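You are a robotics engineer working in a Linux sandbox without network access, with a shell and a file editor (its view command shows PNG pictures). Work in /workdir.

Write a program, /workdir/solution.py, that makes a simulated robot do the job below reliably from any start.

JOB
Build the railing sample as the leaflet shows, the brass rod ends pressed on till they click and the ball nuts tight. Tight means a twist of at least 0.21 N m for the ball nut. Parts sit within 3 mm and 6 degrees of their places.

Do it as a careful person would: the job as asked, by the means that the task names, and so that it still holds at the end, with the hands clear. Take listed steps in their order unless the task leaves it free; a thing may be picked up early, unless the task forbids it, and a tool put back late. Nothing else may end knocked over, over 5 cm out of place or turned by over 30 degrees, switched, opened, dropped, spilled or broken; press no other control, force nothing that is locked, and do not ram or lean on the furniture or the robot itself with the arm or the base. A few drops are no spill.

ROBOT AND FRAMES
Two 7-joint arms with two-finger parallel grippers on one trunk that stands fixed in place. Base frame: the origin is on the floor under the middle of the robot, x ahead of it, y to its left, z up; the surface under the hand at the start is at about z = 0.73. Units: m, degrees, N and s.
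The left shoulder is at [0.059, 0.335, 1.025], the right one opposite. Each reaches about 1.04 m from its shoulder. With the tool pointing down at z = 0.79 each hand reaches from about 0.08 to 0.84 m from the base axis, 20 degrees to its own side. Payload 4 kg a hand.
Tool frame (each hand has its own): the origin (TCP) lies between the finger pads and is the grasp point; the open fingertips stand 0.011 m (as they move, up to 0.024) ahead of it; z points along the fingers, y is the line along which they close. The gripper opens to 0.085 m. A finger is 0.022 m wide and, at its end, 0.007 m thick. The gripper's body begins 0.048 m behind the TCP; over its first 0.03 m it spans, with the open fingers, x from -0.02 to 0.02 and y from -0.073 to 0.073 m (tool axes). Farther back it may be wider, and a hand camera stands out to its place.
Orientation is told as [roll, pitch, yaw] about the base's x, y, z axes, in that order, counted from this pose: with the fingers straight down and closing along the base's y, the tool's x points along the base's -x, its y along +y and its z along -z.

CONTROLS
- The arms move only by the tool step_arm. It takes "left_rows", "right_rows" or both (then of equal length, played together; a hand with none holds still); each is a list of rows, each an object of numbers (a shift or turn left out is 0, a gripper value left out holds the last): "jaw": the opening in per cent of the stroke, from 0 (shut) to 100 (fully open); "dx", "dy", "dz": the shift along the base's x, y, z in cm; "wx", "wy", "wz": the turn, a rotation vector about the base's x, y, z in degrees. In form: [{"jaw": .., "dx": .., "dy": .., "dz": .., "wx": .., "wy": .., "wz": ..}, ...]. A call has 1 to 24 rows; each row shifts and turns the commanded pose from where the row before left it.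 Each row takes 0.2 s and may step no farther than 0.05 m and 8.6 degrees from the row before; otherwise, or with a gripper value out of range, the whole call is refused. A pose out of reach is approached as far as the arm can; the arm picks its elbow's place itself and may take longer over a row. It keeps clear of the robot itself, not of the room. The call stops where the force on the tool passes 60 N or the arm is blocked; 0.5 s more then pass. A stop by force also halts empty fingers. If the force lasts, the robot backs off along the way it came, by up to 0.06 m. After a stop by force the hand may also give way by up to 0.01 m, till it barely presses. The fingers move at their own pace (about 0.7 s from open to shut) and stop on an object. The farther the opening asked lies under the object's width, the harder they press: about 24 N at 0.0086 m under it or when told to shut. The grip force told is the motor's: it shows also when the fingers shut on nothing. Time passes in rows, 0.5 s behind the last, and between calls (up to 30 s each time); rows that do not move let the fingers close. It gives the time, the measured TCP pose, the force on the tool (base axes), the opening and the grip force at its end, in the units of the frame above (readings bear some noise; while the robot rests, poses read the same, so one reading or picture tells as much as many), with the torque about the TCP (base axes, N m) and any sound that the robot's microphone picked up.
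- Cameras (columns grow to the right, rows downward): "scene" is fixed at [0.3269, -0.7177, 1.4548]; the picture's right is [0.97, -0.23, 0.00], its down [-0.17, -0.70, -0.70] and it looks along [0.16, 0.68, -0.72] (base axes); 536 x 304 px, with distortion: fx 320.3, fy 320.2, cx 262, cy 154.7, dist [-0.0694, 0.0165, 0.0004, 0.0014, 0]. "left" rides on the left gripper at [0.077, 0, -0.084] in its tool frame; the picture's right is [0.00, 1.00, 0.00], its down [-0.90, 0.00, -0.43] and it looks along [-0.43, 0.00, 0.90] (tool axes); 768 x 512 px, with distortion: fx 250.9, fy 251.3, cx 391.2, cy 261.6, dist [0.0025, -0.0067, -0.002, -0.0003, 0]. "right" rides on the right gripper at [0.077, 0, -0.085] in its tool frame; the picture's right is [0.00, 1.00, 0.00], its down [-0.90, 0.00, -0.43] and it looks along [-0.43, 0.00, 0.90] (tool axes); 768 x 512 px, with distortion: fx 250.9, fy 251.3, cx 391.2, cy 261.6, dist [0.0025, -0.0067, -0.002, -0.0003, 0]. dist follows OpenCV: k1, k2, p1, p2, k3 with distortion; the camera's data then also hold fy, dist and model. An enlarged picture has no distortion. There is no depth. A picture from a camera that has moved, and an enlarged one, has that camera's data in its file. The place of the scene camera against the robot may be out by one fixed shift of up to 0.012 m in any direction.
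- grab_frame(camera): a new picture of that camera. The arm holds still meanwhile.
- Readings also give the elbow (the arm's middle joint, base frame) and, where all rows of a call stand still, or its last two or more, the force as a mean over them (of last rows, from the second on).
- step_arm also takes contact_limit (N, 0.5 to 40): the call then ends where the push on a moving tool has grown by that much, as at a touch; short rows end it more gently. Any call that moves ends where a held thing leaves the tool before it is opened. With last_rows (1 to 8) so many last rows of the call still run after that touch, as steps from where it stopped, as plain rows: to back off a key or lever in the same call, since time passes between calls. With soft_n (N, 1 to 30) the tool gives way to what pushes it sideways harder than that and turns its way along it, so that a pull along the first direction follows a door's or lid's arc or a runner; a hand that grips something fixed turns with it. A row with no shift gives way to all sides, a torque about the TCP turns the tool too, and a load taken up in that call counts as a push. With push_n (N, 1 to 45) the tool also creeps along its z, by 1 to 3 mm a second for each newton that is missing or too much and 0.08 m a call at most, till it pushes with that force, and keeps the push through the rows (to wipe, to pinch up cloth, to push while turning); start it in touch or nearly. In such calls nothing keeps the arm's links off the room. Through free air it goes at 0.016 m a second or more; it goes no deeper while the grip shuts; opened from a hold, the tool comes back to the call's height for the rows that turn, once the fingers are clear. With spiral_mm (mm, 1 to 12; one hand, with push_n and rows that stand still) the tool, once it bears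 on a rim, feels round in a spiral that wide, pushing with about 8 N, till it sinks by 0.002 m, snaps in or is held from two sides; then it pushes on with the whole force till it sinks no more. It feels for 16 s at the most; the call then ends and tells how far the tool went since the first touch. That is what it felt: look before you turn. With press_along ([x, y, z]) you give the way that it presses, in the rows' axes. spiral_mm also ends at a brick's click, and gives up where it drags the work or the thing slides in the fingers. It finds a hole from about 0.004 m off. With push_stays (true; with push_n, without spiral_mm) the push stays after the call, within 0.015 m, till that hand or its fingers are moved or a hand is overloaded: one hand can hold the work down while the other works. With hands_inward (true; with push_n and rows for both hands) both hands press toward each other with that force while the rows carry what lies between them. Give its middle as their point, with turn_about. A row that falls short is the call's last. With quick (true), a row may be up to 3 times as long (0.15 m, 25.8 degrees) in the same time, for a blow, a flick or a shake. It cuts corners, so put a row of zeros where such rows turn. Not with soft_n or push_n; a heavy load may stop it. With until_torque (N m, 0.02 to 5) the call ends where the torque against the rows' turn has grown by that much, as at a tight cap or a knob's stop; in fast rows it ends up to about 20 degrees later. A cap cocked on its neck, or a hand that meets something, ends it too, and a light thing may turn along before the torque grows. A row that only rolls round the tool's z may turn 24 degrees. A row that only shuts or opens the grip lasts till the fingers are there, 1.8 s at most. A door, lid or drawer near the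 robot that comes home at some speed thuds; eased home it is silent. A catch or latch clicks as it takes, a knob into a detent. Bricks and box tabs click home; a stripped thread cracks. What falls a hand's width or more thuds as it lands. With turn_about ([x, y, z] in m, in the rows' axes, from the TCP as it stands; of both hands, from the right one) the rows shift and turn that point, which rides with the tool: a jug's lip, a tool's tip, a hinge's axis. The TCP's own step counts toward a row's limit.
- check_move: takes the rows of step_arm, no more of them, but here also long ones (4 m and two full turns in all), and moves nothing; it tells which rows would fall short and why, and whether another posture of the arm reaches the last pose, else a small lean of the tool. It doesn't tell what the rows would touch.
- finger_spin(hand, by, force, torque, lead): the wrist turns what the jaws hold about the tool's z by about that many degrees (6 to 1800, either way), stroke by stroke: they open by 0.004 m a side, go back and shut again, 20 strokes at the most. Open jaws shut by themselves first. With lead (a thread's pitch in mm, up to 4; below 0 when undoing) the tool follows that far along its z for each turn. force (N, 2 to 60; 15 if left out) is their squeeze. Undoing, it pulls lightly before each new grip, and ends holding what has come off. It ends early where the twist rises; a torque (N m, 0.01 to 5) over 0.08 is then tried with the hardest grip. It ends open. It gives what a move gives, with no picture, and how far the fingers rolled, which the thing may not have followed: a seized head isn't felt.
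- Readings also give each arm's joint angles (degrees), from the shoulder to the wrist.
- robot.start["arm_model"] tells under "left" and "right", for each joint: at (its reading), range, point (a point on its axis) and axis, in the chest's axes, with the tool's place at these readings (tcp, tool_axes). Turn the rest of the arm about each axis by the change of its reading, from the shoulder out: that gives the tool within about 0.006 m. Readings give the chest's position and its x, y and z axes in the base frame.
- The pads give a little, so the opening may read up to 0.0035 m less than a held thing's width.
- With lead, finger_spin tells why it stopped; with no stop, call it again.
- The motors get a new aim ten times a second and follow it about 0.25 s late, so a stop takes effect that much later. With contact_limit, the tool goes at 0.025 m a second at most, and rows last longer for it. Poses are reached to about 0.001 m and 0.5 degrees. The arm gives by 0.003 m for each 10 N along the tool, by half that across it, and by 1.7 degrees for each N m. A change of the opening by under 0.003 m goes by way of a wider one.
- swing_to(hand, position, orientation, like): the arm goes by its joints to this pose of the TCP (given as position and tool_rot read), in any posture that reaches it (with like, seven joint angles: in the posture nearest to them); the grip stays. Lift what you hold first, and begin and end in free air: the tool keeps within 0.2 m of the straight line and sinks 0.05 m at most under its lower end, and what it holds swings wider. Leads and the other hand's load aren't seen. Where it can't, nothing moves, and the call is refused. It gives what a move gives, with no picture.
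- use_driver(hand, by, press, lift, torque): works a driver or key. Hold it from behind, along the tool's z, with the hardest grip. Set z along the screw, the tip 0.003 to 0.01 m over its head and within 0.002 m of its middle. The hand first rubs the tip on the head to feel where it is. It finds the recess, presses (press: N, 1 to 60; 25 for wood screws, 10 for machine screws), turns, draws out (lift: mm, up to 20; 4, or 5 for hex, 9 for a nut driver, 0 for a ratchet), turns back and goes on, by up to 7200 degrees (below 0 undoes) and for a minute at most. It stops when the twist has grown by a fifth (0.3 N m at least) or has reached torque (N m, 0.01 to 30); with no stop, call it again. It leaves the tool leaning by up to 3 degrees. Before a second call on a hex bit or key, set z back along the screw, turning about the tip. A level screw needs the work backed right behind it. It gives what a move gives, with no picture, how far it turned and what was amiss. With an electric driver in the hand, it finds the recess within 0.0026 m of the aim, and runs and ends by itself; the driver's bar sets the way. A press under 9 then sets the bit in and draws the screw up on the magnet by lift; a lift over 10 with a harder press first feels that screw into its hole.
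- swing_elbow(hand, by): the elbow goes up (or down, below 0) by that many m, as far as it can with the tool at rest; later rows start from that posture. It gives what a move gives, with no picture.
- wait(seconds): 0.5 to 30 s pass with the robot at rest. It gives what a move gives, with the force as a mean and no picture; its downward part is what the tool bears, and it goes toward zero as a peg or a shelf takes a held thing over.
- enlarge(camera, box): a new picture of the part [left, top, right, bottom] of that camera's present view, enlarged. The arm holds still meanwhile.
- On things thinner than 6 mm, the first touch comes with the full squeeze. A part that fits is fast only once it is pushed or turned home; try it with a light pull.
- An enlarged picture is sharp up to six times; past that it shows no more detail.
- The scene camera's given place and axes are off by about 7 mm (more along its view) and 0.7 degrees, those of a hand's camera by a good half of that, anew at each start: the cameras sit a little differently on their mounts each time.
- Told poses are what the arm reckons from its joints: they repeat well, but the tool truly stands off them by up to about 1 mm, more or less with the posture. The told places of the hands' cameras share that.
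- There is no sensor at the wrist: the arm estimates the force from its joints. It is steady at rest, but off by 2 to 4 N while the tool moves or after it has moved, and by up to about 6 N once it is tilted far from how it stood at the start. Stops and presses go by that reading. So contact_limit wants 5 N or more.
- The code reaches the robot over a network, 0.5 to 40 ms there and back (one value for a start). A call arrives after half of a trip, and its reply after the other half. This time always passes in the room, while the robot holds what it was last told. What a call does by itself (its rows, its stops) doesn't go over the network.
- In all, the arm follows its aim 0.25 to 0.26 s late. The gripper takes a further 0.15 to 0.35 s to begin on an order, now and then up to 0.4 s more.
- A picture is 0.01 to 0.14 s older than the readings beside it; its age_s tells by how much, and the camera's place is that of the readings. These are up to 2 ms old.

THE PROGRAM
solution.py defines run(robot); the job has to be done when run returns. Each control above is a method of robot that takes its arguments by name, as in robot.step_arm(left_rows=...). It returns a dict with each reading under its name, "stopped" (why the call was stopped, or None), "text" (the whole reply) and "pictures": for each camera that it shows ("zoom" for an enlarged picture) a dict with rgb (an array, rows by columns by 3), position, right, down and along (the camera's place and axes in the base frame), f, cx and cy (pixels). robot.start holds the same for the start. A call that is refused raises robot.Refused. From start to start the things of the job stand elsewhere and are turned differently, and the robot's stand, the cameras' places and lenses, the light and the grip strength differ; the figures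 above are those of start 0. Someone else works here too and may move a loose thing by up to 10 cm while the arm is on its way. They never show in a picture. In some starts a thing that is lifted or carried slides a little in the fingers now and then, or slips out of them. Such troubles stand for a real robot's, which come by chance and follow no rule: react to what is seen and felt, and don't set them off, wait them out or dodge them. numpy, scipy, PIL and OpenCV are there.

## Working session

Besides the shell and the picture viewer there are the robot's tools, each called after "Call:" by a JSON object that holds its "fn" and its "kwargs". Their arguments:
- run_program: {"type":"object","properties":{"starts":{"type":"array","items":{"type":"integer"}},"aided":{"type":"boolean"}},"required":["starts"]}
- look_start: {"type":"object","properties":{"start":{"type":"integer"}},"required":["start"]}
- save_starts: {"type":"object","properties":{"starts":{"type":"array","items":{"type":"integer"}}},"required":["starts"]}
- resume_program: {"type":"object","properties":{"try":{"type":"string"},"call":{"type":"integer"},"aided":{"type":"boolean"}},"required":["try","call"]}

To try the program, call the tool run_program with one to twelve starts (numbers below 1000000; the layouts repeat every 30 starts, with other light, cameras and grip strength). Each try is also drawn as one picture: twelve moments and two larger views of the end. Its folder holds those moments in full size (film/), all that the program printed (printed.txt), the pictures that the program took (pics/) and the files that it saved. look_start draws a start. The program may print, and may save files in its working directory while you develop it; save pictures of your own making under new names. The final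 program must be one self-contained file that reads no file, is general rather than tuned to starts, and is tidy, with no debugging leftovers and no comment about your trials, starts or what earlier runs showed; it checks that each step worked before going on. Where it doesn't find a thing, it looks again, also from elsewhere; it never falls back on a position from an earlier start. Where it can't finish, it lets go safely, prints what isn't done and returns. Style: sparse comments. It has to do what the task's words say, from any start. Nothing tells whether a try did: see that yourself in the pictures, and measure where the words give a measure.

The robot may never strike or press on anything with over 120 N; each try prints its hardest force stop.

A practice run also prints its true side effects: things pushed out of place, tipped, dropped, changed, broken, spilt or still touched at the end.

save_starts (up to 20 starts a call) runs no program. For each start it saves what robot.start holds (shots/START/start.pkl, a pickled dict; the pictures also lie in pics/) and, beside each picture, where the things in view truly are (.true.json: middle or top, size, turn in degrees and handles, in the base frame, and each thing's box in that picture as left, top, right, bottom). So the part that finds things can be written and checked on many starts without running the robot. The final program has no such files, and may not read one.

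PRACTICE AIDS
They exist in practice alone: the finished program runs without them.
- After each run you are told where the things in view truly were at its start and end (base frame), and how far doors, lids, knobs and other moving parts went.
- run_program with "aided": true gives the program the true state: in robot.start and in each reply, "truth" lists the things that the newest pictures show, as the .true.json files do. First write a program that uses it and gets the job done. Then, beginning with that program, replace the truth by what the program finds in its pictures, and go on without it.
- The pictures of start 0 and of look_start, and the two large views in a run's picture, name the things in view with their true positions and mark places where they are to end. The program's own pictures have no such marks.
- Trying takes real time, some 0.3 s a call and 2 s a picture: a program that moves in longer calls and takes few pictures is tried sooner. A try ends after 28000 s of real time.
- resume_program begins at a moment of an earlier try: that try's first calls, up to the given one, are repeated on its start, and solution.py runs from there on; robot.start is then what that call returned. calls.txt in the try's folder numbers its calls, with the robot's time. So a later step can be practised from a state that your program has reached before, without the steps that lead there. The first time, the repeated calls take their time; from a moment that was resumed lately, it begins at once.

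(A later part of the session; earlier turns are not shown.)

```bash
cd /workdir/runs/023_start1; cut -c1-200 log.txt | head -120
```

```text
    31 c20 p9   tune left [-0.7 -0.9  1. ] [529.   60.1 754.1] True
    64 c40 p18   tune right [ 1.9 -0.7 -5.1] [528.3  60.  754. ] True
    64 c40 p18   found neck0.83 end0.80 neck0.80 rail0.77 end0.73 nut0.69 post0.69 end0.71 nut0.61 post0.60 cover0.60 cover0.60 washer0.56 rod0.54 rod0.54 rod0.54 washer0.52 lacking {}
    64 c40 p18 INSTALL post 0 cpu 33
    64 c40 p18   plan right post  [ 395.2 -260.4  843. ] (0, 45, 2, 46)
    64 c40 p18   plan left post  [ 395.2 -260.4  843. ] (0, 45, 1, 46)
    64 c40 p18   plan right post  [ 539.  -324.5  843. ] (1, 45, 1, 46)
    64 c40 p18   plan left post  [ 539.  -324.5  843. ] (3, 45, 1, 46)
    98 c42 p19   gauge right 18 moved [-0.1  0.4] yaw 0.04 sup 0.82
   101 c44 p20   weigh post [19] 0.52 moved [-0.1 -0.1 -0. ] err [ 0.2  0.5 -0. ] tilt 0/0
   101 c44 p20   plan right post  [ 395.2 -260.5  843. ] (0, 45, 2, 46)
   106 c47 p21   weigh post [20] 0.66 moved [ 0.5  0.6 -0. ] err [ 0.7  1.1 -0. ] tilt 0/0
   106 c47 p21   weigh post [19, 20] 0.61 moved [ 0.2 -0.  -0. ] err [ 0.3  0.5 -0. ] tilt 0/0
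   112 c51 p21   advance True gap -0.4 off [-0.3  0.5 -0.4] F [ 0.  -0.4 -1.8] 
   119 c55 p22   regrip post 21 shift [-0.2  0.3 -0. ] turn [-0.  -0.1  0. ] sup 0.45>0.53 err [-0.8  0.7  0.4] tilt 0/0
   125 c59 p22   advance True gap 0.0 off [0.3 0.3 0. ] F [ 0.4 -1.3 -2.3] 
   131 c63 p23   gauge right 22 moved [-0.1 -0.1] yaw 0.05 sup 0.77 top [-0.   0.3]
   131 c63 p23   shown post 22 0.54 err [-0.   0.4 -0.1] tilt 0/0
   131 c63 p23 INSTALL post 1 cpu 36
   131 c63 p23   plan right post  [ 539.  -324.5  843. ] (0, 0, 2, 46)
   131 c63 p23   plan left post  [ 539.  -324.5  843. ] (0, 45, 1, 46)
   135 c65 p24   weigh post [23] 0.61 moved [ 0.1  0.3 -0. ] err [0.  0.7 0. ] tilt 0/0
   135 c65 p24   plan right post  [ 539.  -324.3  843. ] (0, 0, 2, 46)
   139 c68 p25   weigh post [24] 0.74 moved [ 0.4 -0.2 -0. ] err [ 0.4  0.5 -0. ] tilt 0/0
   139 c68 p25   weigh post [23, 24] 0.72 moved [ 0.6 -0.1 -0. ] err [ 0.6  0.6 -0. ] tilt 0/0
   145 c71 p25   advance True gap -0.2 off [ 0.3 -0.4 -0.2] F [-0.2  0.5 -1.1] 
   150 c75 p26   regrip post 25 shift [0.2 0.3 0. ] turn [-0.  -0.1  0. ] sup 0.52>0.61 err [-0.3  0.9 -0.3] tilt 0/0
   156 c79 p26   advance True gap 0.2 off [0.6 0.3 0.2] F [-2.3 -2.2  0.5] 
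   162 c83 p27   gauge right 26 moved [ 0.1 -0.3] yaw 0.03 sup 0.79 top [-0.6  0.5] top [-0.   0.3]
   162 c83 p27   shown post 26 0.60 err [ 0.2  0.2 -0. ] tilt 0/0
   162 c83 p27 INSTALL cover 0 cpu 37
   162 c83 p27   plan left cover  [614.6 277.9 749. ] (0, 40, 3, 68)
   162 c83 p27   plan right cover  [614.6 277.9 749. ] (0, 40, 1, 68)
   162 c83 p27   plan left cover  [638.6 397.1 749. ] (0, 40, 3, 68)
   162 c83 p27   plan right cover  [638.6 397.1 749. ] None
   166 c85 p28   weigh cover [27] 0.77 moved [-0.4  0.9  0. ] err [0.2 0.8 0. ] tilt 0/0
   166 c85 p28   plan right cover  [614.2 278.8 749. ] (0, 40, 1, 68)
   172 c88 p29   weigh cover [28] 0.75 moved [-0.9 -0.   0. ] err [-0.8  0.8  0.1] tilt 0/0
   172 c88 p29   weigh cover [27, 28] 0.74 moved [-0.1  0.1  0. ] err [0.1 0.9 0. ] tilt 0/0
   175 c90 p29   advance True gap -0.2 off [ 0.9  0.2 -0.2] F [-0.5 -0.5 -2. ] 
   180 c93 p29   reply ['heard: thud', 'stopped in row 9 (right hand): the held thing left the tool; the commanded pose is now the measured one']
   180 c93 p29 PRINT cover 1: the cover slipped out
   183 c95 p29   plan left cover  [638.6 397.1 749. ] (0, 40, 3, 68)
   183 c95 p29   plan right cover  [638.6 397.1 749. ] None
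   193 c98 p30   gauge left 29 moved [0.7 0.1] yaw 0.13 sup 0.81 top [0.3 0. ] top [-0.3  0.4]
   196 c100 p31   weigh cover [30] 0.65 moved [0.3 0.4 0. ] err [ 0.8  0.5 -0. ] tilt 0/0
   196 c100 p31   plan left cover  [638.8 397.5 749. ] (0, 40, 3, 68)
   201 c103 p32   weigh cover [31] 0.70 moved [-0.3  0.4  0. ] err [0.6 0.9 0. ] tilt 0/0
   201 c103 p32   weigh cover [30, 31] 0.71 moved [-0.1  0.   0.3] err [0.7 0.5 0.3] tilt 0/0
   204 c105 p32   advance True gap 0.1 off [0.3 0.2 0.1] F [-1.2  0.4 -1.3] 
   212 c109 p33   regrip cover 32 shift [ 6.3 -0.   0.4] turn [ 0.  13.5 -0. ] sup 0.18>0.71 err [-4.6 -0.3 -1.9] tilt 14/4
   220 c114 p33   advance True gap -0.2 off [ 0.6  0.1 -0.2] F [-0.4  2.5 -0.9] 
   223 c116 p33   advance False gap 147.2 off [  0.9   0.1 147.2] F [ 0.1  2.4 -1.1] stop
   240 c117 p33   reply ['the left tool went since the first touch: [0.0006, -0.0011, 0.0001]']
   241 c118 p33   advance False gap 147.0 off [  2.2  -0.9 147. ] F [-0.6  2.8  1.5] stop
   243 c120 p34   regrip cover 33 shift [-7.7  0.1  3.1] turn [-0.  -0.2  0. ] sup 0.28>0.67 err [3.3 0.7 2.6] tilt 1/4
   251 c125 p34   advance True gap 0.1 off [-0.1 -1.   0.1] F [-0.7  1.9  0. ] 
   254 c127 p34   advance False gap 140.3 off [  0.3  -1.1 140.3] F [-1.6  2.1 -1.5] stop
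   271 c128 p34   reply ['the left tool went since the first touch: [0.0007, 0.0006, -0.0026]']
   275 c131 p34   advance False gap 131.5 off [  3.3   0.4 131.5] F [-2.8  2.1  0.3] stop
   277 c133 p35   regrip cover 34 shift [2.8 0.  1.8] turn [-0. -2.  0.] sup 0.12>0.82 err [  7.1   0.5 -11.7] tilt 2/33
   284 c138 p35   advance True gap -0.7 off [-0.2  0.2 -0.7] F [-1.   2.7 -1.3] 
   287 c140 p35   advance False gap 143.7 off [  0.8   0.1 143.7] F [-0.7  2.1  0.4] stop
   305 c141 p35   reply ['the left tool went since the first touch: [0.0024, -0.0009, -0.0002]']
   306 c142 p35   advance False gap 126.9 off [  3.7  -0.6 126.9] F [-1.4  2.6 -0.1] stop
   309 c144 p36   regrip cover 35 shift [-1.9  0.  -4.3] turn [-0.  -0.4  0. ] sup 0.26>0.68 err [  6.4  -0.2 -11.8] tilt 0/33
   316 c149 p36   advance True gap -0.0 off [-0.2 -0.2 -0. ] F [ 0.1  2.  -0.2] 
   320 c151 p36   advance False gap 127.4 off [  1.   -0.5 127.4] F [-1.2  2.4  1.3] stop
   337 c152 p36   reply ['the left tool went since the first touch: [0.0018, 0.0007, 0.0]']
   338 c153 p36   advance False gap 127.2 off [  2.8   0.2 127.2] F [-3.1  3.4  3. ] stop
   341 c155 p37   regrip cover 36 shift [ 0. -0. -0.] turn [-0. -0.  0.] sup 0.64>0.64 err [  5.9   0.8 -12.3] tilt 0/33
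   347 c159 p37   advance True gap -0.3 off [-0.3 -0.1 -0.3] F [-0.2  2.2 -0.7] 
   351 c161 p37   advance False gap 127.4 off [  0.2  -0.2 127.4] F [-1.9  1.7  0.1] stop
   368 c162 p37   reply ['the left tool went since the first touch: [-0.0038, 0.0013, -0.0001]']
   369 c163 p37   advance False gap 126.5 off [ -3.3   0.4 126.5] F [-0.4  2.   1.4] stop
   372 c164 p37 PRINT cover 1: the cover would not go home
   380 c167 p38   regrip cover 37 shift [-0.6 -0.  -0. ] turn [-0.   0.1 -0. ] sup 0.53>0.67 err [  0.6   6.8 -13. ] tilt 0/34
   386 c173 p38   advance False gap 0.7 off [0.4 0.1 0.7] F [-2.4  0.7  6.2] 
   389 c175 p38   plan left cover  [634.2 379.7 749. ] (0, 40, 3, 68)
   389 c175 p38   plan right cover  [634.2 379.7 749. ] None
   393 c177 p39   gauge left 38 moved [-0.1 -0.2] yaw 0.13 sup 0.81 top [ 0.5 -0.1] top [-0.3  0.4]
   397 c179 p40   weigh cover [39] 0.84 moved [ 0.5 -0.   0.1] err [0.7 0.7 0.1] tilt 0/0
   397 c179 p40   plan left cover  [634.7 379.7 749.1] (0, 40, 3, 68)
   400 c182 p41   weigh cover [40] 0.09 moved [ 7.1 -1.9  0. ] err [ -7.2 -70.2   0.1] tilt 0/0
   400 c182 p41 PRINT cover 1: the cover does not lie as it seemed to
   413 c190 p44   study cover [41, 42, 43] 0.22 False err [  3.1 -50.9  -2.8] tilt 164/0
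   413 c190 p44 PRINT cover 1: the cover is not where it seemed to be
   430 c199 p47   hunt cover [('cover', np.float64(0.65), 'err [ 0.4  0.1 -0. ] tilt 0/0')]
   430 c199 p47   plan left cover  [649.4 448.1 749. ] (0, 40, 3, 68)
   430 c199 p47   plan right cover  [649.4 448.1 749. ] None
   436 c201 p48   gauge left 47 moved [0.1 0. ] yaw 0.14 sup 0.81 top [ 0.6 -0.1] top [-0.2  0.1]
   440 c203 p49   weigh cover [48] 0.66 moved [0.3 0.3 0. ] err [0.8 0.4 0. ] tilt 0/0
   440 c203 p49   plan left cover  [649.8 448.4 749. ] (0, 40, 3, 68)
   444 c206 p50   weigh cover [49] 0.60 moved [-0.2  0.1  0. ] err [0.5 0.5 0. ] tilt 0/0
   444 c206 p50   weigh cover [48, 49] 0.66 moved [-0.1 -0.   0.1] err [0.7 0.4 0.1] tilt 0/0
   449 c210 p50   advance True gap -0.3 off [ 0.  -0.1 -0.3] F [-1.6  0.5  0.1] 
   457 c214 p51   regrip cover 50 shift [2.7 0.  2.8] turn [-0.  11.1  0. ] sup 0.30>0.71 err [-0.9  0.7 -4.5] tilt 11/0
   465 c219 p51   advance True gap 0.7 off [-0.5  0.2  0.7] F [-2.1  1.1 -0.3] 
   467 c221 p51   advance False gap 149.7 off [  0.6  -0.2 149.7] F [-1.1  1.5 -0.9] stop
   475 c222 p51   reply ['the left tool went since the first touch: [-0.0033, 0.002, -0.005]', 'stopped in row 2 (left hand): it sank and bears again, or is held from two sides; the commanded pose is 
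   478 c224 p51   advance False gap 133.8 off [ -1.6   1.2 133.8] F [-0.4  2.   3.6] stop
   481 c226 p52   regrip cover 51 shift [-0.7  0.  -0. ] turn [-0.  -0.1  0. ] sup 0.52>0.71 err [ 1.5  0.5 -2.5] tilt 1/8
   487 c230 p52   advance True gap 0.0 off [ 0.1 -0.4  0. ] F [-1.7  2.3 -1.1] 
   490 c232 p52   advance False gap 148.3 off [  1.5   0.1 148.3] F [-1.7  1.9  0.4] stop
   500 c233 p52   reply ['the left tool went since the first touch: [-0.0014, -0.0003, -0.0796]']
   504 c234 p52   advance True gap -1.1 off [ 0.6 -0.5 -1.1] F [-0.4  1.4  0.4] 
   511 c238 p53   gauge left 52 moved [-0.   0.3] yaw 0.09 sup 0.80 top [0.9 0.1] top [-0.3  0.2]
   511 c238 p53   shown cover 52 0.55 err [ 0.8 -0.9 -0. ] tilt 0/0
   511 c238 p53 INSTALL cover 1 cpu 53
   534 c255 p61   hunt cover [('cover', np.float64(0.57), 'err [ 0.9 -0.6  0. ] tilt 0/0')]
   534 c255 p61   plan left cover  [614.9 278.4 749. ] (0, 40, 3, 68)
   534 c255 p61   plan right cover  [614.9 278.4 749. ] (0, 40, 1, 68)
   544 c258 p62   weigh cover [61] 0.91 moved [-0.4  0.6 -0. ] err [ 0.5 -0.  -0. ] tilt 0/0
   544 c258 p62   plan left cover  [614.5 279.  749. ] (0, 40, 3, 68)
   548 c261 p63   weigh cover [62] 0.67 moved [-0.1 -0.7  0.1] err [ 0.4 -0.7  0.1] tilt 0/0
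   548 c261 p63   weigh cover [61, 62] 0.81 moved [ 0.1 -0.1  0.3] err [ 0.6 -0.1  0.3] tilt 0/0
   552 c263 p63   advance True gap 0.5 off [-0.3  0.2  0.5] F [-1.3  1.2  0.5] 
   567 c269 p64   regrip cover 63 shift [-0.5 -0.1 -0. ] turn [-0.  -0.1  0. ] sup 0.46>0.55 err [1.  0.4 0.8] tilt 0/0
   574 c273 p64   advance True gap -0.0 off [ 0.3  0.2 -0. ] F [-1.2  3.4  0.2] 
   583 c275 p64   advance True gap 0.8 off [-0.2 -0.2  0.8] F [-1.9  0.2  4.1] 
```

```bash
cd /workdir; ls; ls dev; ls runs | tail -20
```

```text
dev
pics
runs
shots
solution.py
start0
cal.pkl
cal_old.pkl
clean.py
dv.py
k_arm.py
k_bench.py
k_find.py
k_job.py
k_kin.py
k_parts.py
k_vis.py
lib.py
mk.sh
mock.py
mont.py
p1.py
p10.py
p11.py
p12.py
p13.py
p14.py
p2.py
p3.py
p4.py
p5.py
p6.py
p7.py
p8.py
p9.py
par.sh
pm.sh
probe2.py
probe3.py
probe_lib.py
t_all.py
t_ba.py
t_cal.py
t_cal2.py
t_dims.py
t_find.py
t_fing.py
t_fix.py
t_leaf.py
t_pinv.py
t_place.py
t_route.py
t_x.py
tail.py
016_start1
017_start1
018_start1
019_start1
020_start1
021_start1
022_start0
022_start1
022_start2
022_start3
022_start4
022_start5
022_start6
022_start7
022_start8
022_start9
023_start0
023_start1
023_start3
023_start9
```

```bash
cd /workdir/dev; cat k_job.py
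```

```text
# Grips in the part's frame: the tool's lean, and where the fingertips lie (mm). The spare ones only serve to set a part down anew.
GRIPS = {'post': [(0, 0, 134), (45, 0, 95)], 'cover': [(40, 2.4, 7.9)], 'rod': [(110, 7.5, 17), (110, 3, 15.5)],
         'end': [(30, 5.5, 6.5), (45, 2, 8.5)], 'neck': [(0, 0, 1), (15, 2.6, 3.8), (30, 5.5, 6.5), (45, 4, 8.5)],
         'rail': [(0, 0, 2), (20, 0, 6)], 'washer': [(0, 0, 0.2), (20, 7, 3.8)], 'nut': [(0, 0, 14)]}
SPARE_GRIPS = {'post': [(30, 5, 125), (90, 6, 80), (115, 3, 80)], 'cover': [(0, 0, 1), (20, 0, 5)], 'rod': [(90, 4, 90)],
               'end': [(0, 0, 2), (90, 8, 9), (115, 4.5, 11)], 'neck': [(90, 9, 7.3), (115, 7, 10)], 'rail': [(0, 30, 2), (0, -30, 2)], 'washer': [(35, 7, 6.5)],
               'nut': [(25, 4.5, 16.5), (45, 6.5, 19.6), (76, 10, 23.6), (100, 9, 28)]}
PERIODS = {'post': 180, 'cover': 90, 'rail': 180}
ENTRIES = {'post': 0.038, 'cover': POST_TOP, 'rod': ROD_LENGTH, 'end': 0.009}
PUSH = pose([-0.0146, 0, -0.0237], aim(0, 110))
ROD_STOP = 0.028
NUT_TURN, NUT_TRAVEL, TIGHT = 2190, 0.0076, 0.21
Plan = namedtuple('Plan', 'cost arm thing grip opening options')


def grips(kind, table):
    for lean, x, z in table[kind]:
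        T = pose([x * MM, 0, z * MM], aim(0, lean)) @ pose(-fingertip(WIDTHS[kind]) * Z)
        yield from [pose(R=turn(Z, yaw)) @ T for yaw in ((0, 90) if kind == 'post' else (0,))]


def alike(kind, T):
    """The poses in which a part lies just the same."""
    if kind not in PERIODS:
        T = T @ pose(R=turn(Z, np.degrees(np.arctan2(-T[2, 1], -T[2, 0]))))
    faces = [T, T @ about(SHAPES[kind].middle, turn(Y, 180))] if kind in ('neck', 'rail') else [T]
    return [face @ pose(R=turn(Z, angle)) for face in faces for angle in range(0, 360, PERIODS.get(kind, 30 if abs(T[2, 2]) > 0.7 else 15))]


def nearest(kind, T, reference):
    """The like pose that is turned least from the reference."""
    T = max(alike(kind, T), key=lambda U: np.trace(U[:3, :3].T @ reference[:3, :3]))
    if kind in PERIODS:
        return T
    R = T[:3, :3].T @ reference[:3, :3]
    return T @ pose(R=turn(Z, np.degrees(np.arctan2(R[1, 0] - R[0, 1], R[0, 0] + R[1, 1]))))


def strain(arm, poses):
    """How awkward it is for the arm to work through these poses; infinite if it can't."""
    T = poses[0]
    ease = arm.ease(poses[[0, -1]]).min() if T[2, 2] < -0.35 and abs(T[2, 1]) < 0.3 else 0
    return max(15 - ease, 0) + 25 * abs(T[2, 1]) if ease > 3 else np.inf


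def easiest(options):
    """The least strain among (strain, option) pairs, and the options that come near it."""
    least = min((cost for cost, _ in options), default=np.inf)
    return least, [option for cost, option in options if cost < least + 4]


def regrip(view, tool, thing):
    """The pose of a held part in the tool's frame, as a picture shows it; it can only slide and swivel between the pads."""
    shape, T, pads = thing.shape, tool @ thing.grip, tool @ pose(0.012 * Z)
    swivel = 0.6 if shape.radius > 0.05 else 0.2
    steady = fit([view], shape, T, pads, (0.6, 0.2, 0.15, 0.1, swivel, 0.1), (2, 1.4, 1, 0.7))
    poses = [about(pads[:3, 3], turn(tool[:3, 1], angle)) @ T for angle in np.arange(-16, 17) * (0.5 if shape.radius > 0.05 else 1.5)]
    slid = seek([view], shape, poses, grid((14, 0.7), None, (14, 0.7)) @ tool[:3, :3].T * MM, 0.5 * MM)
    slid = fit([view], shape, slid, pads, (2, 0.2, 2, 0.1, 3, 0.1), (1.5, 1, 0.7, 0.5))
    return inv(tool) @ (slid if support([view], shape, slid) > support([view], shape, steady) + 0.12 else steady)


class Job(Bench):
    def __init__(self, robot):
        super().__init__(robot)
        self.faults = []

    def ground(self, points):
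        return np.where(inside(self.mat, points) > -2 * MM, MAT, TABLE)

    def picks(self, arm, thing, grip, lift, opening):
        """Clear ways to take this grip, each as the hover, the tool's pose below it and the part's pose."""
        racks = [other for other in self.fixtures if other.kind == 'rack' and thing.kind == 'rod']
        obstacles, top, options = self.cloud(thing, *racks), thing.cloud[:, 2].max(), []
        hand, shut = hand_shape(round(opening / MM)), hand_shape(round(WIDTHS[thing.kind] / MM))
        local = np.vstack([hand.cloud, hand.vertices, shut.vertices])
        for T in alike(thing.kind, thing.T):
            points = apply(T @ grip, local)
            rise = max((self.ground(points) + np.where(local[:, 2] > -0.015, 0.3 * MM, 6 * MM) - points[:, 2]).max(), 0)
            height = max(top - points[:, 2].min() + 0.025, 0.05)
            poses = np.array([shifted(T @ grip, (rise + z) * Z) for z in np.linspace(height, 0, 5)])
            cost = strain(arm, poses) if rise <= lift else np.inf
            if cost < np.inf and (room := hand.clearance(poses, obstacles, 0.008)) > 2.5 * MM:
                options.append((cost + (rise + 0.008 - room) / MM, (poses[0], poses[-1], T)))
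        return easiest(options)

    def placings(self, arm, thing, grip, targets, way, entry):
        """Clear ways to bring the part to one of the targets in this grip, each as the hover and the tool's last pose."""
        hand, obstacles, options = hand_shape(round(WIDTHS[thing.kind] / MM) + 16), self.cloud(thing), []
        short = ROD_STOP if thing.kind == 'rod' and entry else 0.0
        for D in [T @ grip for target in targets for T in alike(thing.kind, target)]:
            poses = np.array([shifted(D, -way * d) for d in np.linspace(entry + 0.025, max(short, 0.007), 6)])
            cost = strain(arm, poses) if apply(D, hand.vertices)[:, 2].min() > MAT - 2 * MM else np.inf
            if cost < np.inf and hand.clearance(poses, obstacles, 0.004) > 2.5 * MM:
                options.append((cost, (poses[0], shifted(D, -way * short))))
        return easiest(options)

    def approach(self, kind, index):
        """A part's place, the way along which it goes there, and how far before it the part is still free."""
        target = self.place(kind, index)
        free = ENTRIES[kind] if kind in ('post', 'rod', 'end') else STUD_TOP - STACK[kind]
        return [target], target[:3, 2] * (1 if kind == 'rod' else -1), free

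    def aside(self, thing, arms, rest=0):
        """The like for setting a part down where these arms can reach it; one that lies then points to the last of them."""
        kind, tilt, targets = thing.kind, RESTS[thing.kind][rest][0], []
        radius = np.ptp(thing.shape.vertices @ turn(Y, tilt)[:2].T, axis=0).max() / 2
        obstacles = self.cloud(thing)
        for spot in self.free_spots(arms, thing, radius):
            x, y, _ = arms[-1].chain.shoulder - spot
            yaws = np.degrees(np.arctan2(y, x)) + np.array([-60, 60]) if rest else range(0, 360 if tilt else PERIODS.get(kind, 1), 45)
            targets += [resting(thing.shape, turn(Z, yaw) @ turn(Y, tilt), spot[:2], MAT) for yaw in yaws]
        return [T for T in targets if thing.shape.clearance([T], obstacles) > 0.012], -Z, 0.0

    def plan(self, arm, thing, course, spare=False):
        """The least awkward grip in which the arm can both pick the part up and take it on its course."""
        plans, width = [], WIDTHS[thing.kind]
        for rank, grip in enumerate([*grips(thing.kind, SPARE_GRIPS)] * spare + [*grips(thing.kind, GRIPS)]):
            for narrow, opening in enumerate((width + 0.016, width + 0.009)):
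                if all(plan.cost > 5 * narrow + rank * (thing.kind != 'post') * 3 + 2 for plan in plans):
                    cost, options = self.picks(arm, thing, grip, 6 * MM if spare else 2 * MM, opening)
                    if options:
                        cost += self.placings(arm, thing, grip, *course)[0] + 5 * narrow + rank * (thing.kind != 'post') * 3
                        plans.append(Plan(cost, arm, thing, grip, opening, options))
        return min((plan for plan in plans if plan.cost < np.inf), key=lambda plan: plan.cost, default=None)

    def pick(self, plan, views):
        _, arm, thing, grip, opening, options = plan
        kind = thing.kind
        arm.open(opening)
        hover, G, T = options[arm.travel([option[:2] for option in options], self.obstacles(arm))]
        views = views[-3:] + [arm.photo(thing.box(0.015)).among(self.others(thing))]
        seen = weigh(views[-1:], kind, T, 0 if thing.plain else 1, close=True)
        if seen.score > DOUBTFUL and np.linalg.norm(seen.middle - thing.middle) < 2.5 * MM:
            seen = weigh(views, kind, T, 0 if thing.plain else 2, close=True)
        actual = nearest(kind, seen.T, T)
        if seen.score < DOUBTFUL or np.trace(actual[:3, :3].T @ T[:3, :3]) < 2.97 or np.linalg.norm(seen.middle - thing.middle) > 0.004:
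            thing.T, thing.plain = seen.T if seen.score > DOUBTFUL else thing.T, False
            raise Setback(f'the {kind} does not lie as it seemed to')
        G, thing.T = actual @ inv(T) @ G, actual
        arm.settle(shifted(G, min(hover[2, 3] - G[2, 3] - 0.02, 0.05) * Z), 0.6 * MM)
        if not self.advance(arm, G, -Z, 1.5 * MM, 0.0):
            self.unseen = np.vstack([self.unseen, apply(arm.T, [[0, y * (opening / 2 + 0.004), 0.022] for y in (1, -1)])])
            raise Setback(f'the fingers met something beside the {kind}')
        arm.open(0)
        if not arm.holds(kind):
            thing.plain = False
            raise Setback(f'the fingers missed the {kind}')
        off = inv(thing.T @ grip) @ arm.T
        thing.grip = inv(grip @ pose(off[:3, 3] * [1, 0, 1], turn(Y, np.degrees(rotvec(off[:3, :3])[1]))))
        if kind == 'washer' and abs(thing.T[2, 3] - RAISED) < 2 * MM:
            self.fixtures.append(Thing('block', shifted(thing.T, -0.012 * Z)))
        self.loose.remove(thing)
        arm.held = thing
        arm.shift(0.06 * Z, step=0.02)

    def advance(self, arm, T, way, within, beyond=2 * MM, limit=8):
        """Feels along a way till the tool is at this pose; tells whether it got there."""
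        gap = (T[:3, 3] - arm.T[:3, 3]) @ way
        for _ in range(4):
            arm.shift(way * (gap + beyond), step=0.004, contact_limit=limit)
            before, gap = gap, (T[:3, 3] - arm.T[:3, 3]) @ way
            if gap < within or before - gap < 1.5 * MM:
                break
        return gap < within

    def carry(self, arm, targets, way, entry):
        """Takes the held part to just before one of the targets; gives the part's pose there."""
        thing = arm.held
        _, options = self.placings(arm, thing, inv(thing.grip), targets, way, entry)
        if not options:
            raise Setback(f'the {thing.kind} cannot be placed in this grip')
        hover, _ = options[arm.travel(options, self.obstacles(arm))]
        return shifted(hover @ thing.grip, way * (entry + 0.025))

    def aim_at(self, arm, target, way, distance):
        """Looks how the part sits in the fingers and lines it up this far before the target; gives the tool's last pose."""
        thing = arm.held
        thing.T = arm.T @ thing.grip
        thing.grip = regrip(arm.photo(thing.box(0.012)).among(self.things), arm.T, thing)
        D = nearest(thing.kind, target, arm.T @ thing.grip) @ inv(thing.grip)
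        if arm.miss(shifted(D, -way * (distance + 0.02))) > 0.004:
            arm.line(shifted(D, -way * (distance + 0.02)), step=0.01)
        arm.settle(shifted(D, -way * distance))
        return D

    def release(self, arm):
        thing, arm.held = arm.held, None
        thing.T = arm.T @ thing.grip
        arm.open(WIDTHS[thing.kind] + 0.016)
        return thing

    def withdraw(self, arm):
        arm.shift(-0.03 * arm.T[:3, 2], step=0.015)

    def set_down(self, arm, course):
        D = self.aim_at(arm, self.carry(arm, *course), -Z, 0.012)
        self.advance(arm, D, -Z, 0.5 * MM, limit=6)
        thing = self.release(arm)
        thing.T, thing.plain = D @ thing.grip, True
        self.loose.append(thing)
        arm.shift(0.04 * Z, step=0.015)

    def restage(self, thing, taker):
        """Stands a part that rests oddly or is hard to get at on a clear spot, or at least lays it there."""
        for rest, arm in product(range(len(RESTS[thing.kind])), self.nearest_arms(thing.middle)):
            if self.plan(arm, thing, self.aside(thing, (arm, taker), rest), spare=True):
                views = self.inspect(arm, thing)
                course = self.aside(thing, (arm, taker), rest)
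                if plan := self.plan(arm, thing, course, spare=True):
                    self.pick(plan, views)
                    return self.set_down(arm, course)
        thing.score /= 2
        raise Setback(f'there is no way to grip the {thing.kind}')

    def fetch(self, kind, index):
        """Picks up a part of this kind in a grip that suits its place; gives the arm."""
        if not any(thing.kind == kind for thing in self.loose):
            self.hunt(kind)
        parts = sorted((thing for thing in self.loose if thing.kind == kind), key=lambda thing: -thing.score - thing.plain)
        if not parts:
            raise Setback(f'no {kind} was found')
        first, course = parts[0], self.approach(kind, index)
        if not first.plain:
            self.inspect(self.nearest_arms(first.middle)[0], first)
        able = {'rod': [self.left], 'end': [self.right]}.get(kind) or self.nearest_arms(first.middle)
        strains = {arm: min(self.placings(arm, first, grip, *course)[0] for grip in grips(kind, GRIPS)) for arm in able}
        for _ in range(4):
            plans = [plan for part in parts for arm in able if part.plain and (plan := self.plan(arm, part, course))]
            if not plans:
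                self.restage(first, min(able, key=strains.get))
                continue
            _, arm, thing, *_ = min(plans, key=lambda plan: plan.cost + 2 * (plan.arm is not self.gauged) - 5 * plan.thing.score)
            if self.gauged is not arm:
                self.gauge(arm)
            views, course = self.inspect(arm, thing), self.approach(kind, index)
            if thing.plain and (plan := self.plan(arm, thing, course)):
                self.pick(plan, views)
                return arm
        raise Setback(f'the {kind} cannot be gripped as it lies')

    def seat(self, arm, kind, index):
        """Slides the held part onto its spigot, post or stud, or into its holes."""
        targets, way, free = self.approach(kind, index)
        target = self.carry(arm, targets, way, free)
        if kind == 'nut':
            arm.roll(-arm.span(-1))
        short = {'rod': ROD_STOP, 'nut': NUT_TRAVEL}.get(kind, 0.0)
        across = np.linalg.svd(way[None])[2][1:]
        for offset in ([0, 0], [1, 0], [-1, 0], [0, 1], [0, -1]):
            D = shifted(self.aim_at(arm, shifted(target, 1.5 * MM * (offset @ across)), way, free + 0.004), -way * short)
            if kind == 'cover':
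                self.advance(arm, shifted(D, -way * (POST_TOP + 0.004)), way, MM, 0.0)
            if self.advance(arm, D, way, 1.0 * MM if kind == 'nut' else 2 * MM):
                return
            if kind != 'rod':
                arm.play([REST] * 2, push_n=8, spiral_mm=3, press_along=way.tolist())
                if self.advance(arm, D, way, 2 * MM):
                    return
            arm.shift(way * ((D[:3, 3] - arm.T[:3, 3]) @ way + short - free - 0.024), step=0.01)
        raise Setback(f'the {kind} would not go home')

    def push_rod(self, index):
        """Brings the shut left fingers against a rod's head; tells whether that lies at its post."""
        rod = self.place('rod', index)
        self.left.open(0)
        self.left.settle(shifted(rod @ PUSH, rod[:3, 2] * min((self.left.T[:3, 3] - apply(rod, PUSH[:3, 3])) @ rod[:3, 2], -0.01)), 0.6 * MM)
        return self.advance(self.left, rod @ PUSH, rod[:3, 2], 2 * MM, 3 * MM)

    def squeeze(self, way, distance):
        step = dict(zip(('dx', 'dy', 'dz'), (100 * distance * way).tolist()))
        self.link.call('step_arm', right_rows=[step, REST, REST], left_rows=[{key: -value for key, value in step.items()}, REST, REST])

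    def click(self, index):
        """Presses the held end onto its pin while the left hand backs the rod."""
        left, right = self.arms
        targets, way, free = self.approach('end', index)
        target = self.carry(right, targets, way, free)
        backing = self.place('rod', index) @ PUSH
        self.parked.discard(left)
        left.travel([[shifted(backing, 0.04 * way), backing]], self.obstacles(left))
        self.push_rod(index)
        backed, self.link.heard = left.T[:3, 3], ''
        for attempt in range(4):
            D = self.aim_at(right, target, way, free + 0.004)
            right.shift(way * (free + 0.004), step=0.002, contact_limit=7)
            if (D[:3, 3] - right.T[:3, 3] + left.T[:3, 3] - backed) @ way > 0.005:
                right.play([REST] * 2, push_n=6, spiral_mm=3, press_along=way.tolist())
            steps = 0
            while 'snap' not in self.link.heard and steps < 10:
                self.squeeze(way, MM)
                steps += 1
            self.squeeze(way, MM)
            self.squeeze(way, -(steps + 1) * MM)
            if 'snap' in self.link.heard:
                self.built['end', index] = self.release(right)
                self.withdraw(right)
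                left.shift(0.04 * way)
                return
            right.shift(-way * 0.028, step=0.01)
            self.push_rod(index)
        raise Setback('the end would not click')

    def twist(self, arm):
        """The mean torque against short turns of the tool."""
        torques = []
        for _ in range(7):
            arm.play([{'wz': -6.0}] + [REST] * 3)
            torques.append(arm.read('wrist_torque')[2])
        return np.mean(torques[1:])

    def regrasp(self, arm):
        arm.open(0.05)
        arm.roll(-arm.span(-1))
        arm.open(0)
        if not arm.holds('nut'):
            raise Setback('the nut came off its stud')

    def screw(self, arm):
        """Runs the nut down and turns on till the fingers slip on it; tells whether it is tight."""
        turned, arm.held = 0, None
        for extra in (200, 500, 1200, 1900):
            while turned < NUT_TURN + extra:
                if turned:
                    self.regrasp(arm)
                angle = max(min(arm.span(1), NUT_TURN + extra - turned), 20)
                arm.roll(angle, NUT_TRAVEL * (min(turned + angle, NUT_TURN) - min(turned, NUT_TURN)) / NUT_TURN)
                turned += angle
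            if arm.span(1) < 45:
                self.regrasp(arm)
                arm.roll(60)
            gripped = self.twist(arm)
            arm.open(0.05)
            arm.roll(-60)
            arm.roll(18)
            if gripped - self.twist(arm) >= TIGHT:
                return True
        return False

    def mount(self, kind, index):
        arm = self.fetch(kind, index)
        thing = arm.held
        if kind == 'end':
            return self.click(index)
        self.seat(arm, kind, index)
        if kind == 'nut':
            tight = self.screw(arm)
        else:
            self.release(arm)
        thing.T = self.place(kind, index)
        self.built[kind, index] = thing
        if kind == 'rod':
            arm.shift(-0.04 * thing.T[:3, 2])
            if not self.push_rod(index):
                self.faults.append('a rod is not quite home')
            arm.shift(-0.04 * thing.T[:3, 2])
        else:
            self.withdraw(arm)
        if kind == 'nut' and not tight:
            self.faults.append('a ball nut may not be tight')

    def confirm(self, arm, kind, index):
        """Whether a picture from one side or the other shows the part in its place; if not, it counts as lost."""
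        thing = self.built[kind, index]
        for side in range(2):
            behind = np.cos(coordinates(arm.T)[5]) > 0
            if self.shown(self.gauge(arm, (150, 180, 210) if behind else (330, 0, 30)) if side else self.gauge(arm), thing) > DOUBTFUL:
                return True
        del self.built[kind, index]
        self.lose(thing, thing.middle)
        return False

    def recover(self):
        """Empties the hands and takes them clear."""
        self.link.call('wait', seconds=1)
        for arm in self.arms:
            if arm.held and not arm.holds(arm.held.kind):
                self.lose(arm.held, arm.T[:3, 3])
                arm.held = None
        for arm in sorted(set(self.arms) - self.parked, key=lambda arm: bool(arm.held)):
            if arm.held:
                self.use(arm)
                self.set_down(arm, self.aside(arm.held, [arm]))
            else:
                arm.open(min(arm.read('opening') + 0.016, 0.085))
                if arm.clearance(arm.T[None], self.cloud()) < 0.015:
                    self.withdraw(arm)
        self.gauged = None

    def install(self, kind, index):
        for attempt in range(8):
            try:
                if attempt:
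                    self.recover()
                if (kind, index) not in self.built:
                    self.mount(kind, index)
                if self.confirm(self.active, kind, index):
                    return
            except Setback as setback:
                print(f'{kind} {index + 1}: {setback}')
        raise Setback(f'{kind} {index + 1} could not be fitted')

    def build(self):
        self.explore()
        for _ in range(3):
            for post in [thing for thing in self.loose if thing.kind == 'post' and thing.score < SURE]:
                with suppress(Setback):
                    self.inspect(self.nearest_arms(post.middle)[0], post)
            if 'post' not in self.lacking():
                break
            self.hunt('post')
        self.unseen = np.empty((0, 3))
        for kind, count in PARTS.items():
            for index in range(count):
                self.install(kind, index)


def run(robot):
    job = Job(robot)
    try:
        job.build()
    except Setback as setback:
        print(setback)
        with suppress(Setback):
            job.recover()
    for arm in job.arms:
        with suppress(Setback):
            job.park(arm)
    undone = [f'{kind} {index + 1}' for kind, count in PARTS.items() for index in range(count) if (kind, index) not in job.built]
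    print('not done: ' + ', '.join(undone + job.faults) if undone or job.faults else 'the sample is built')
```

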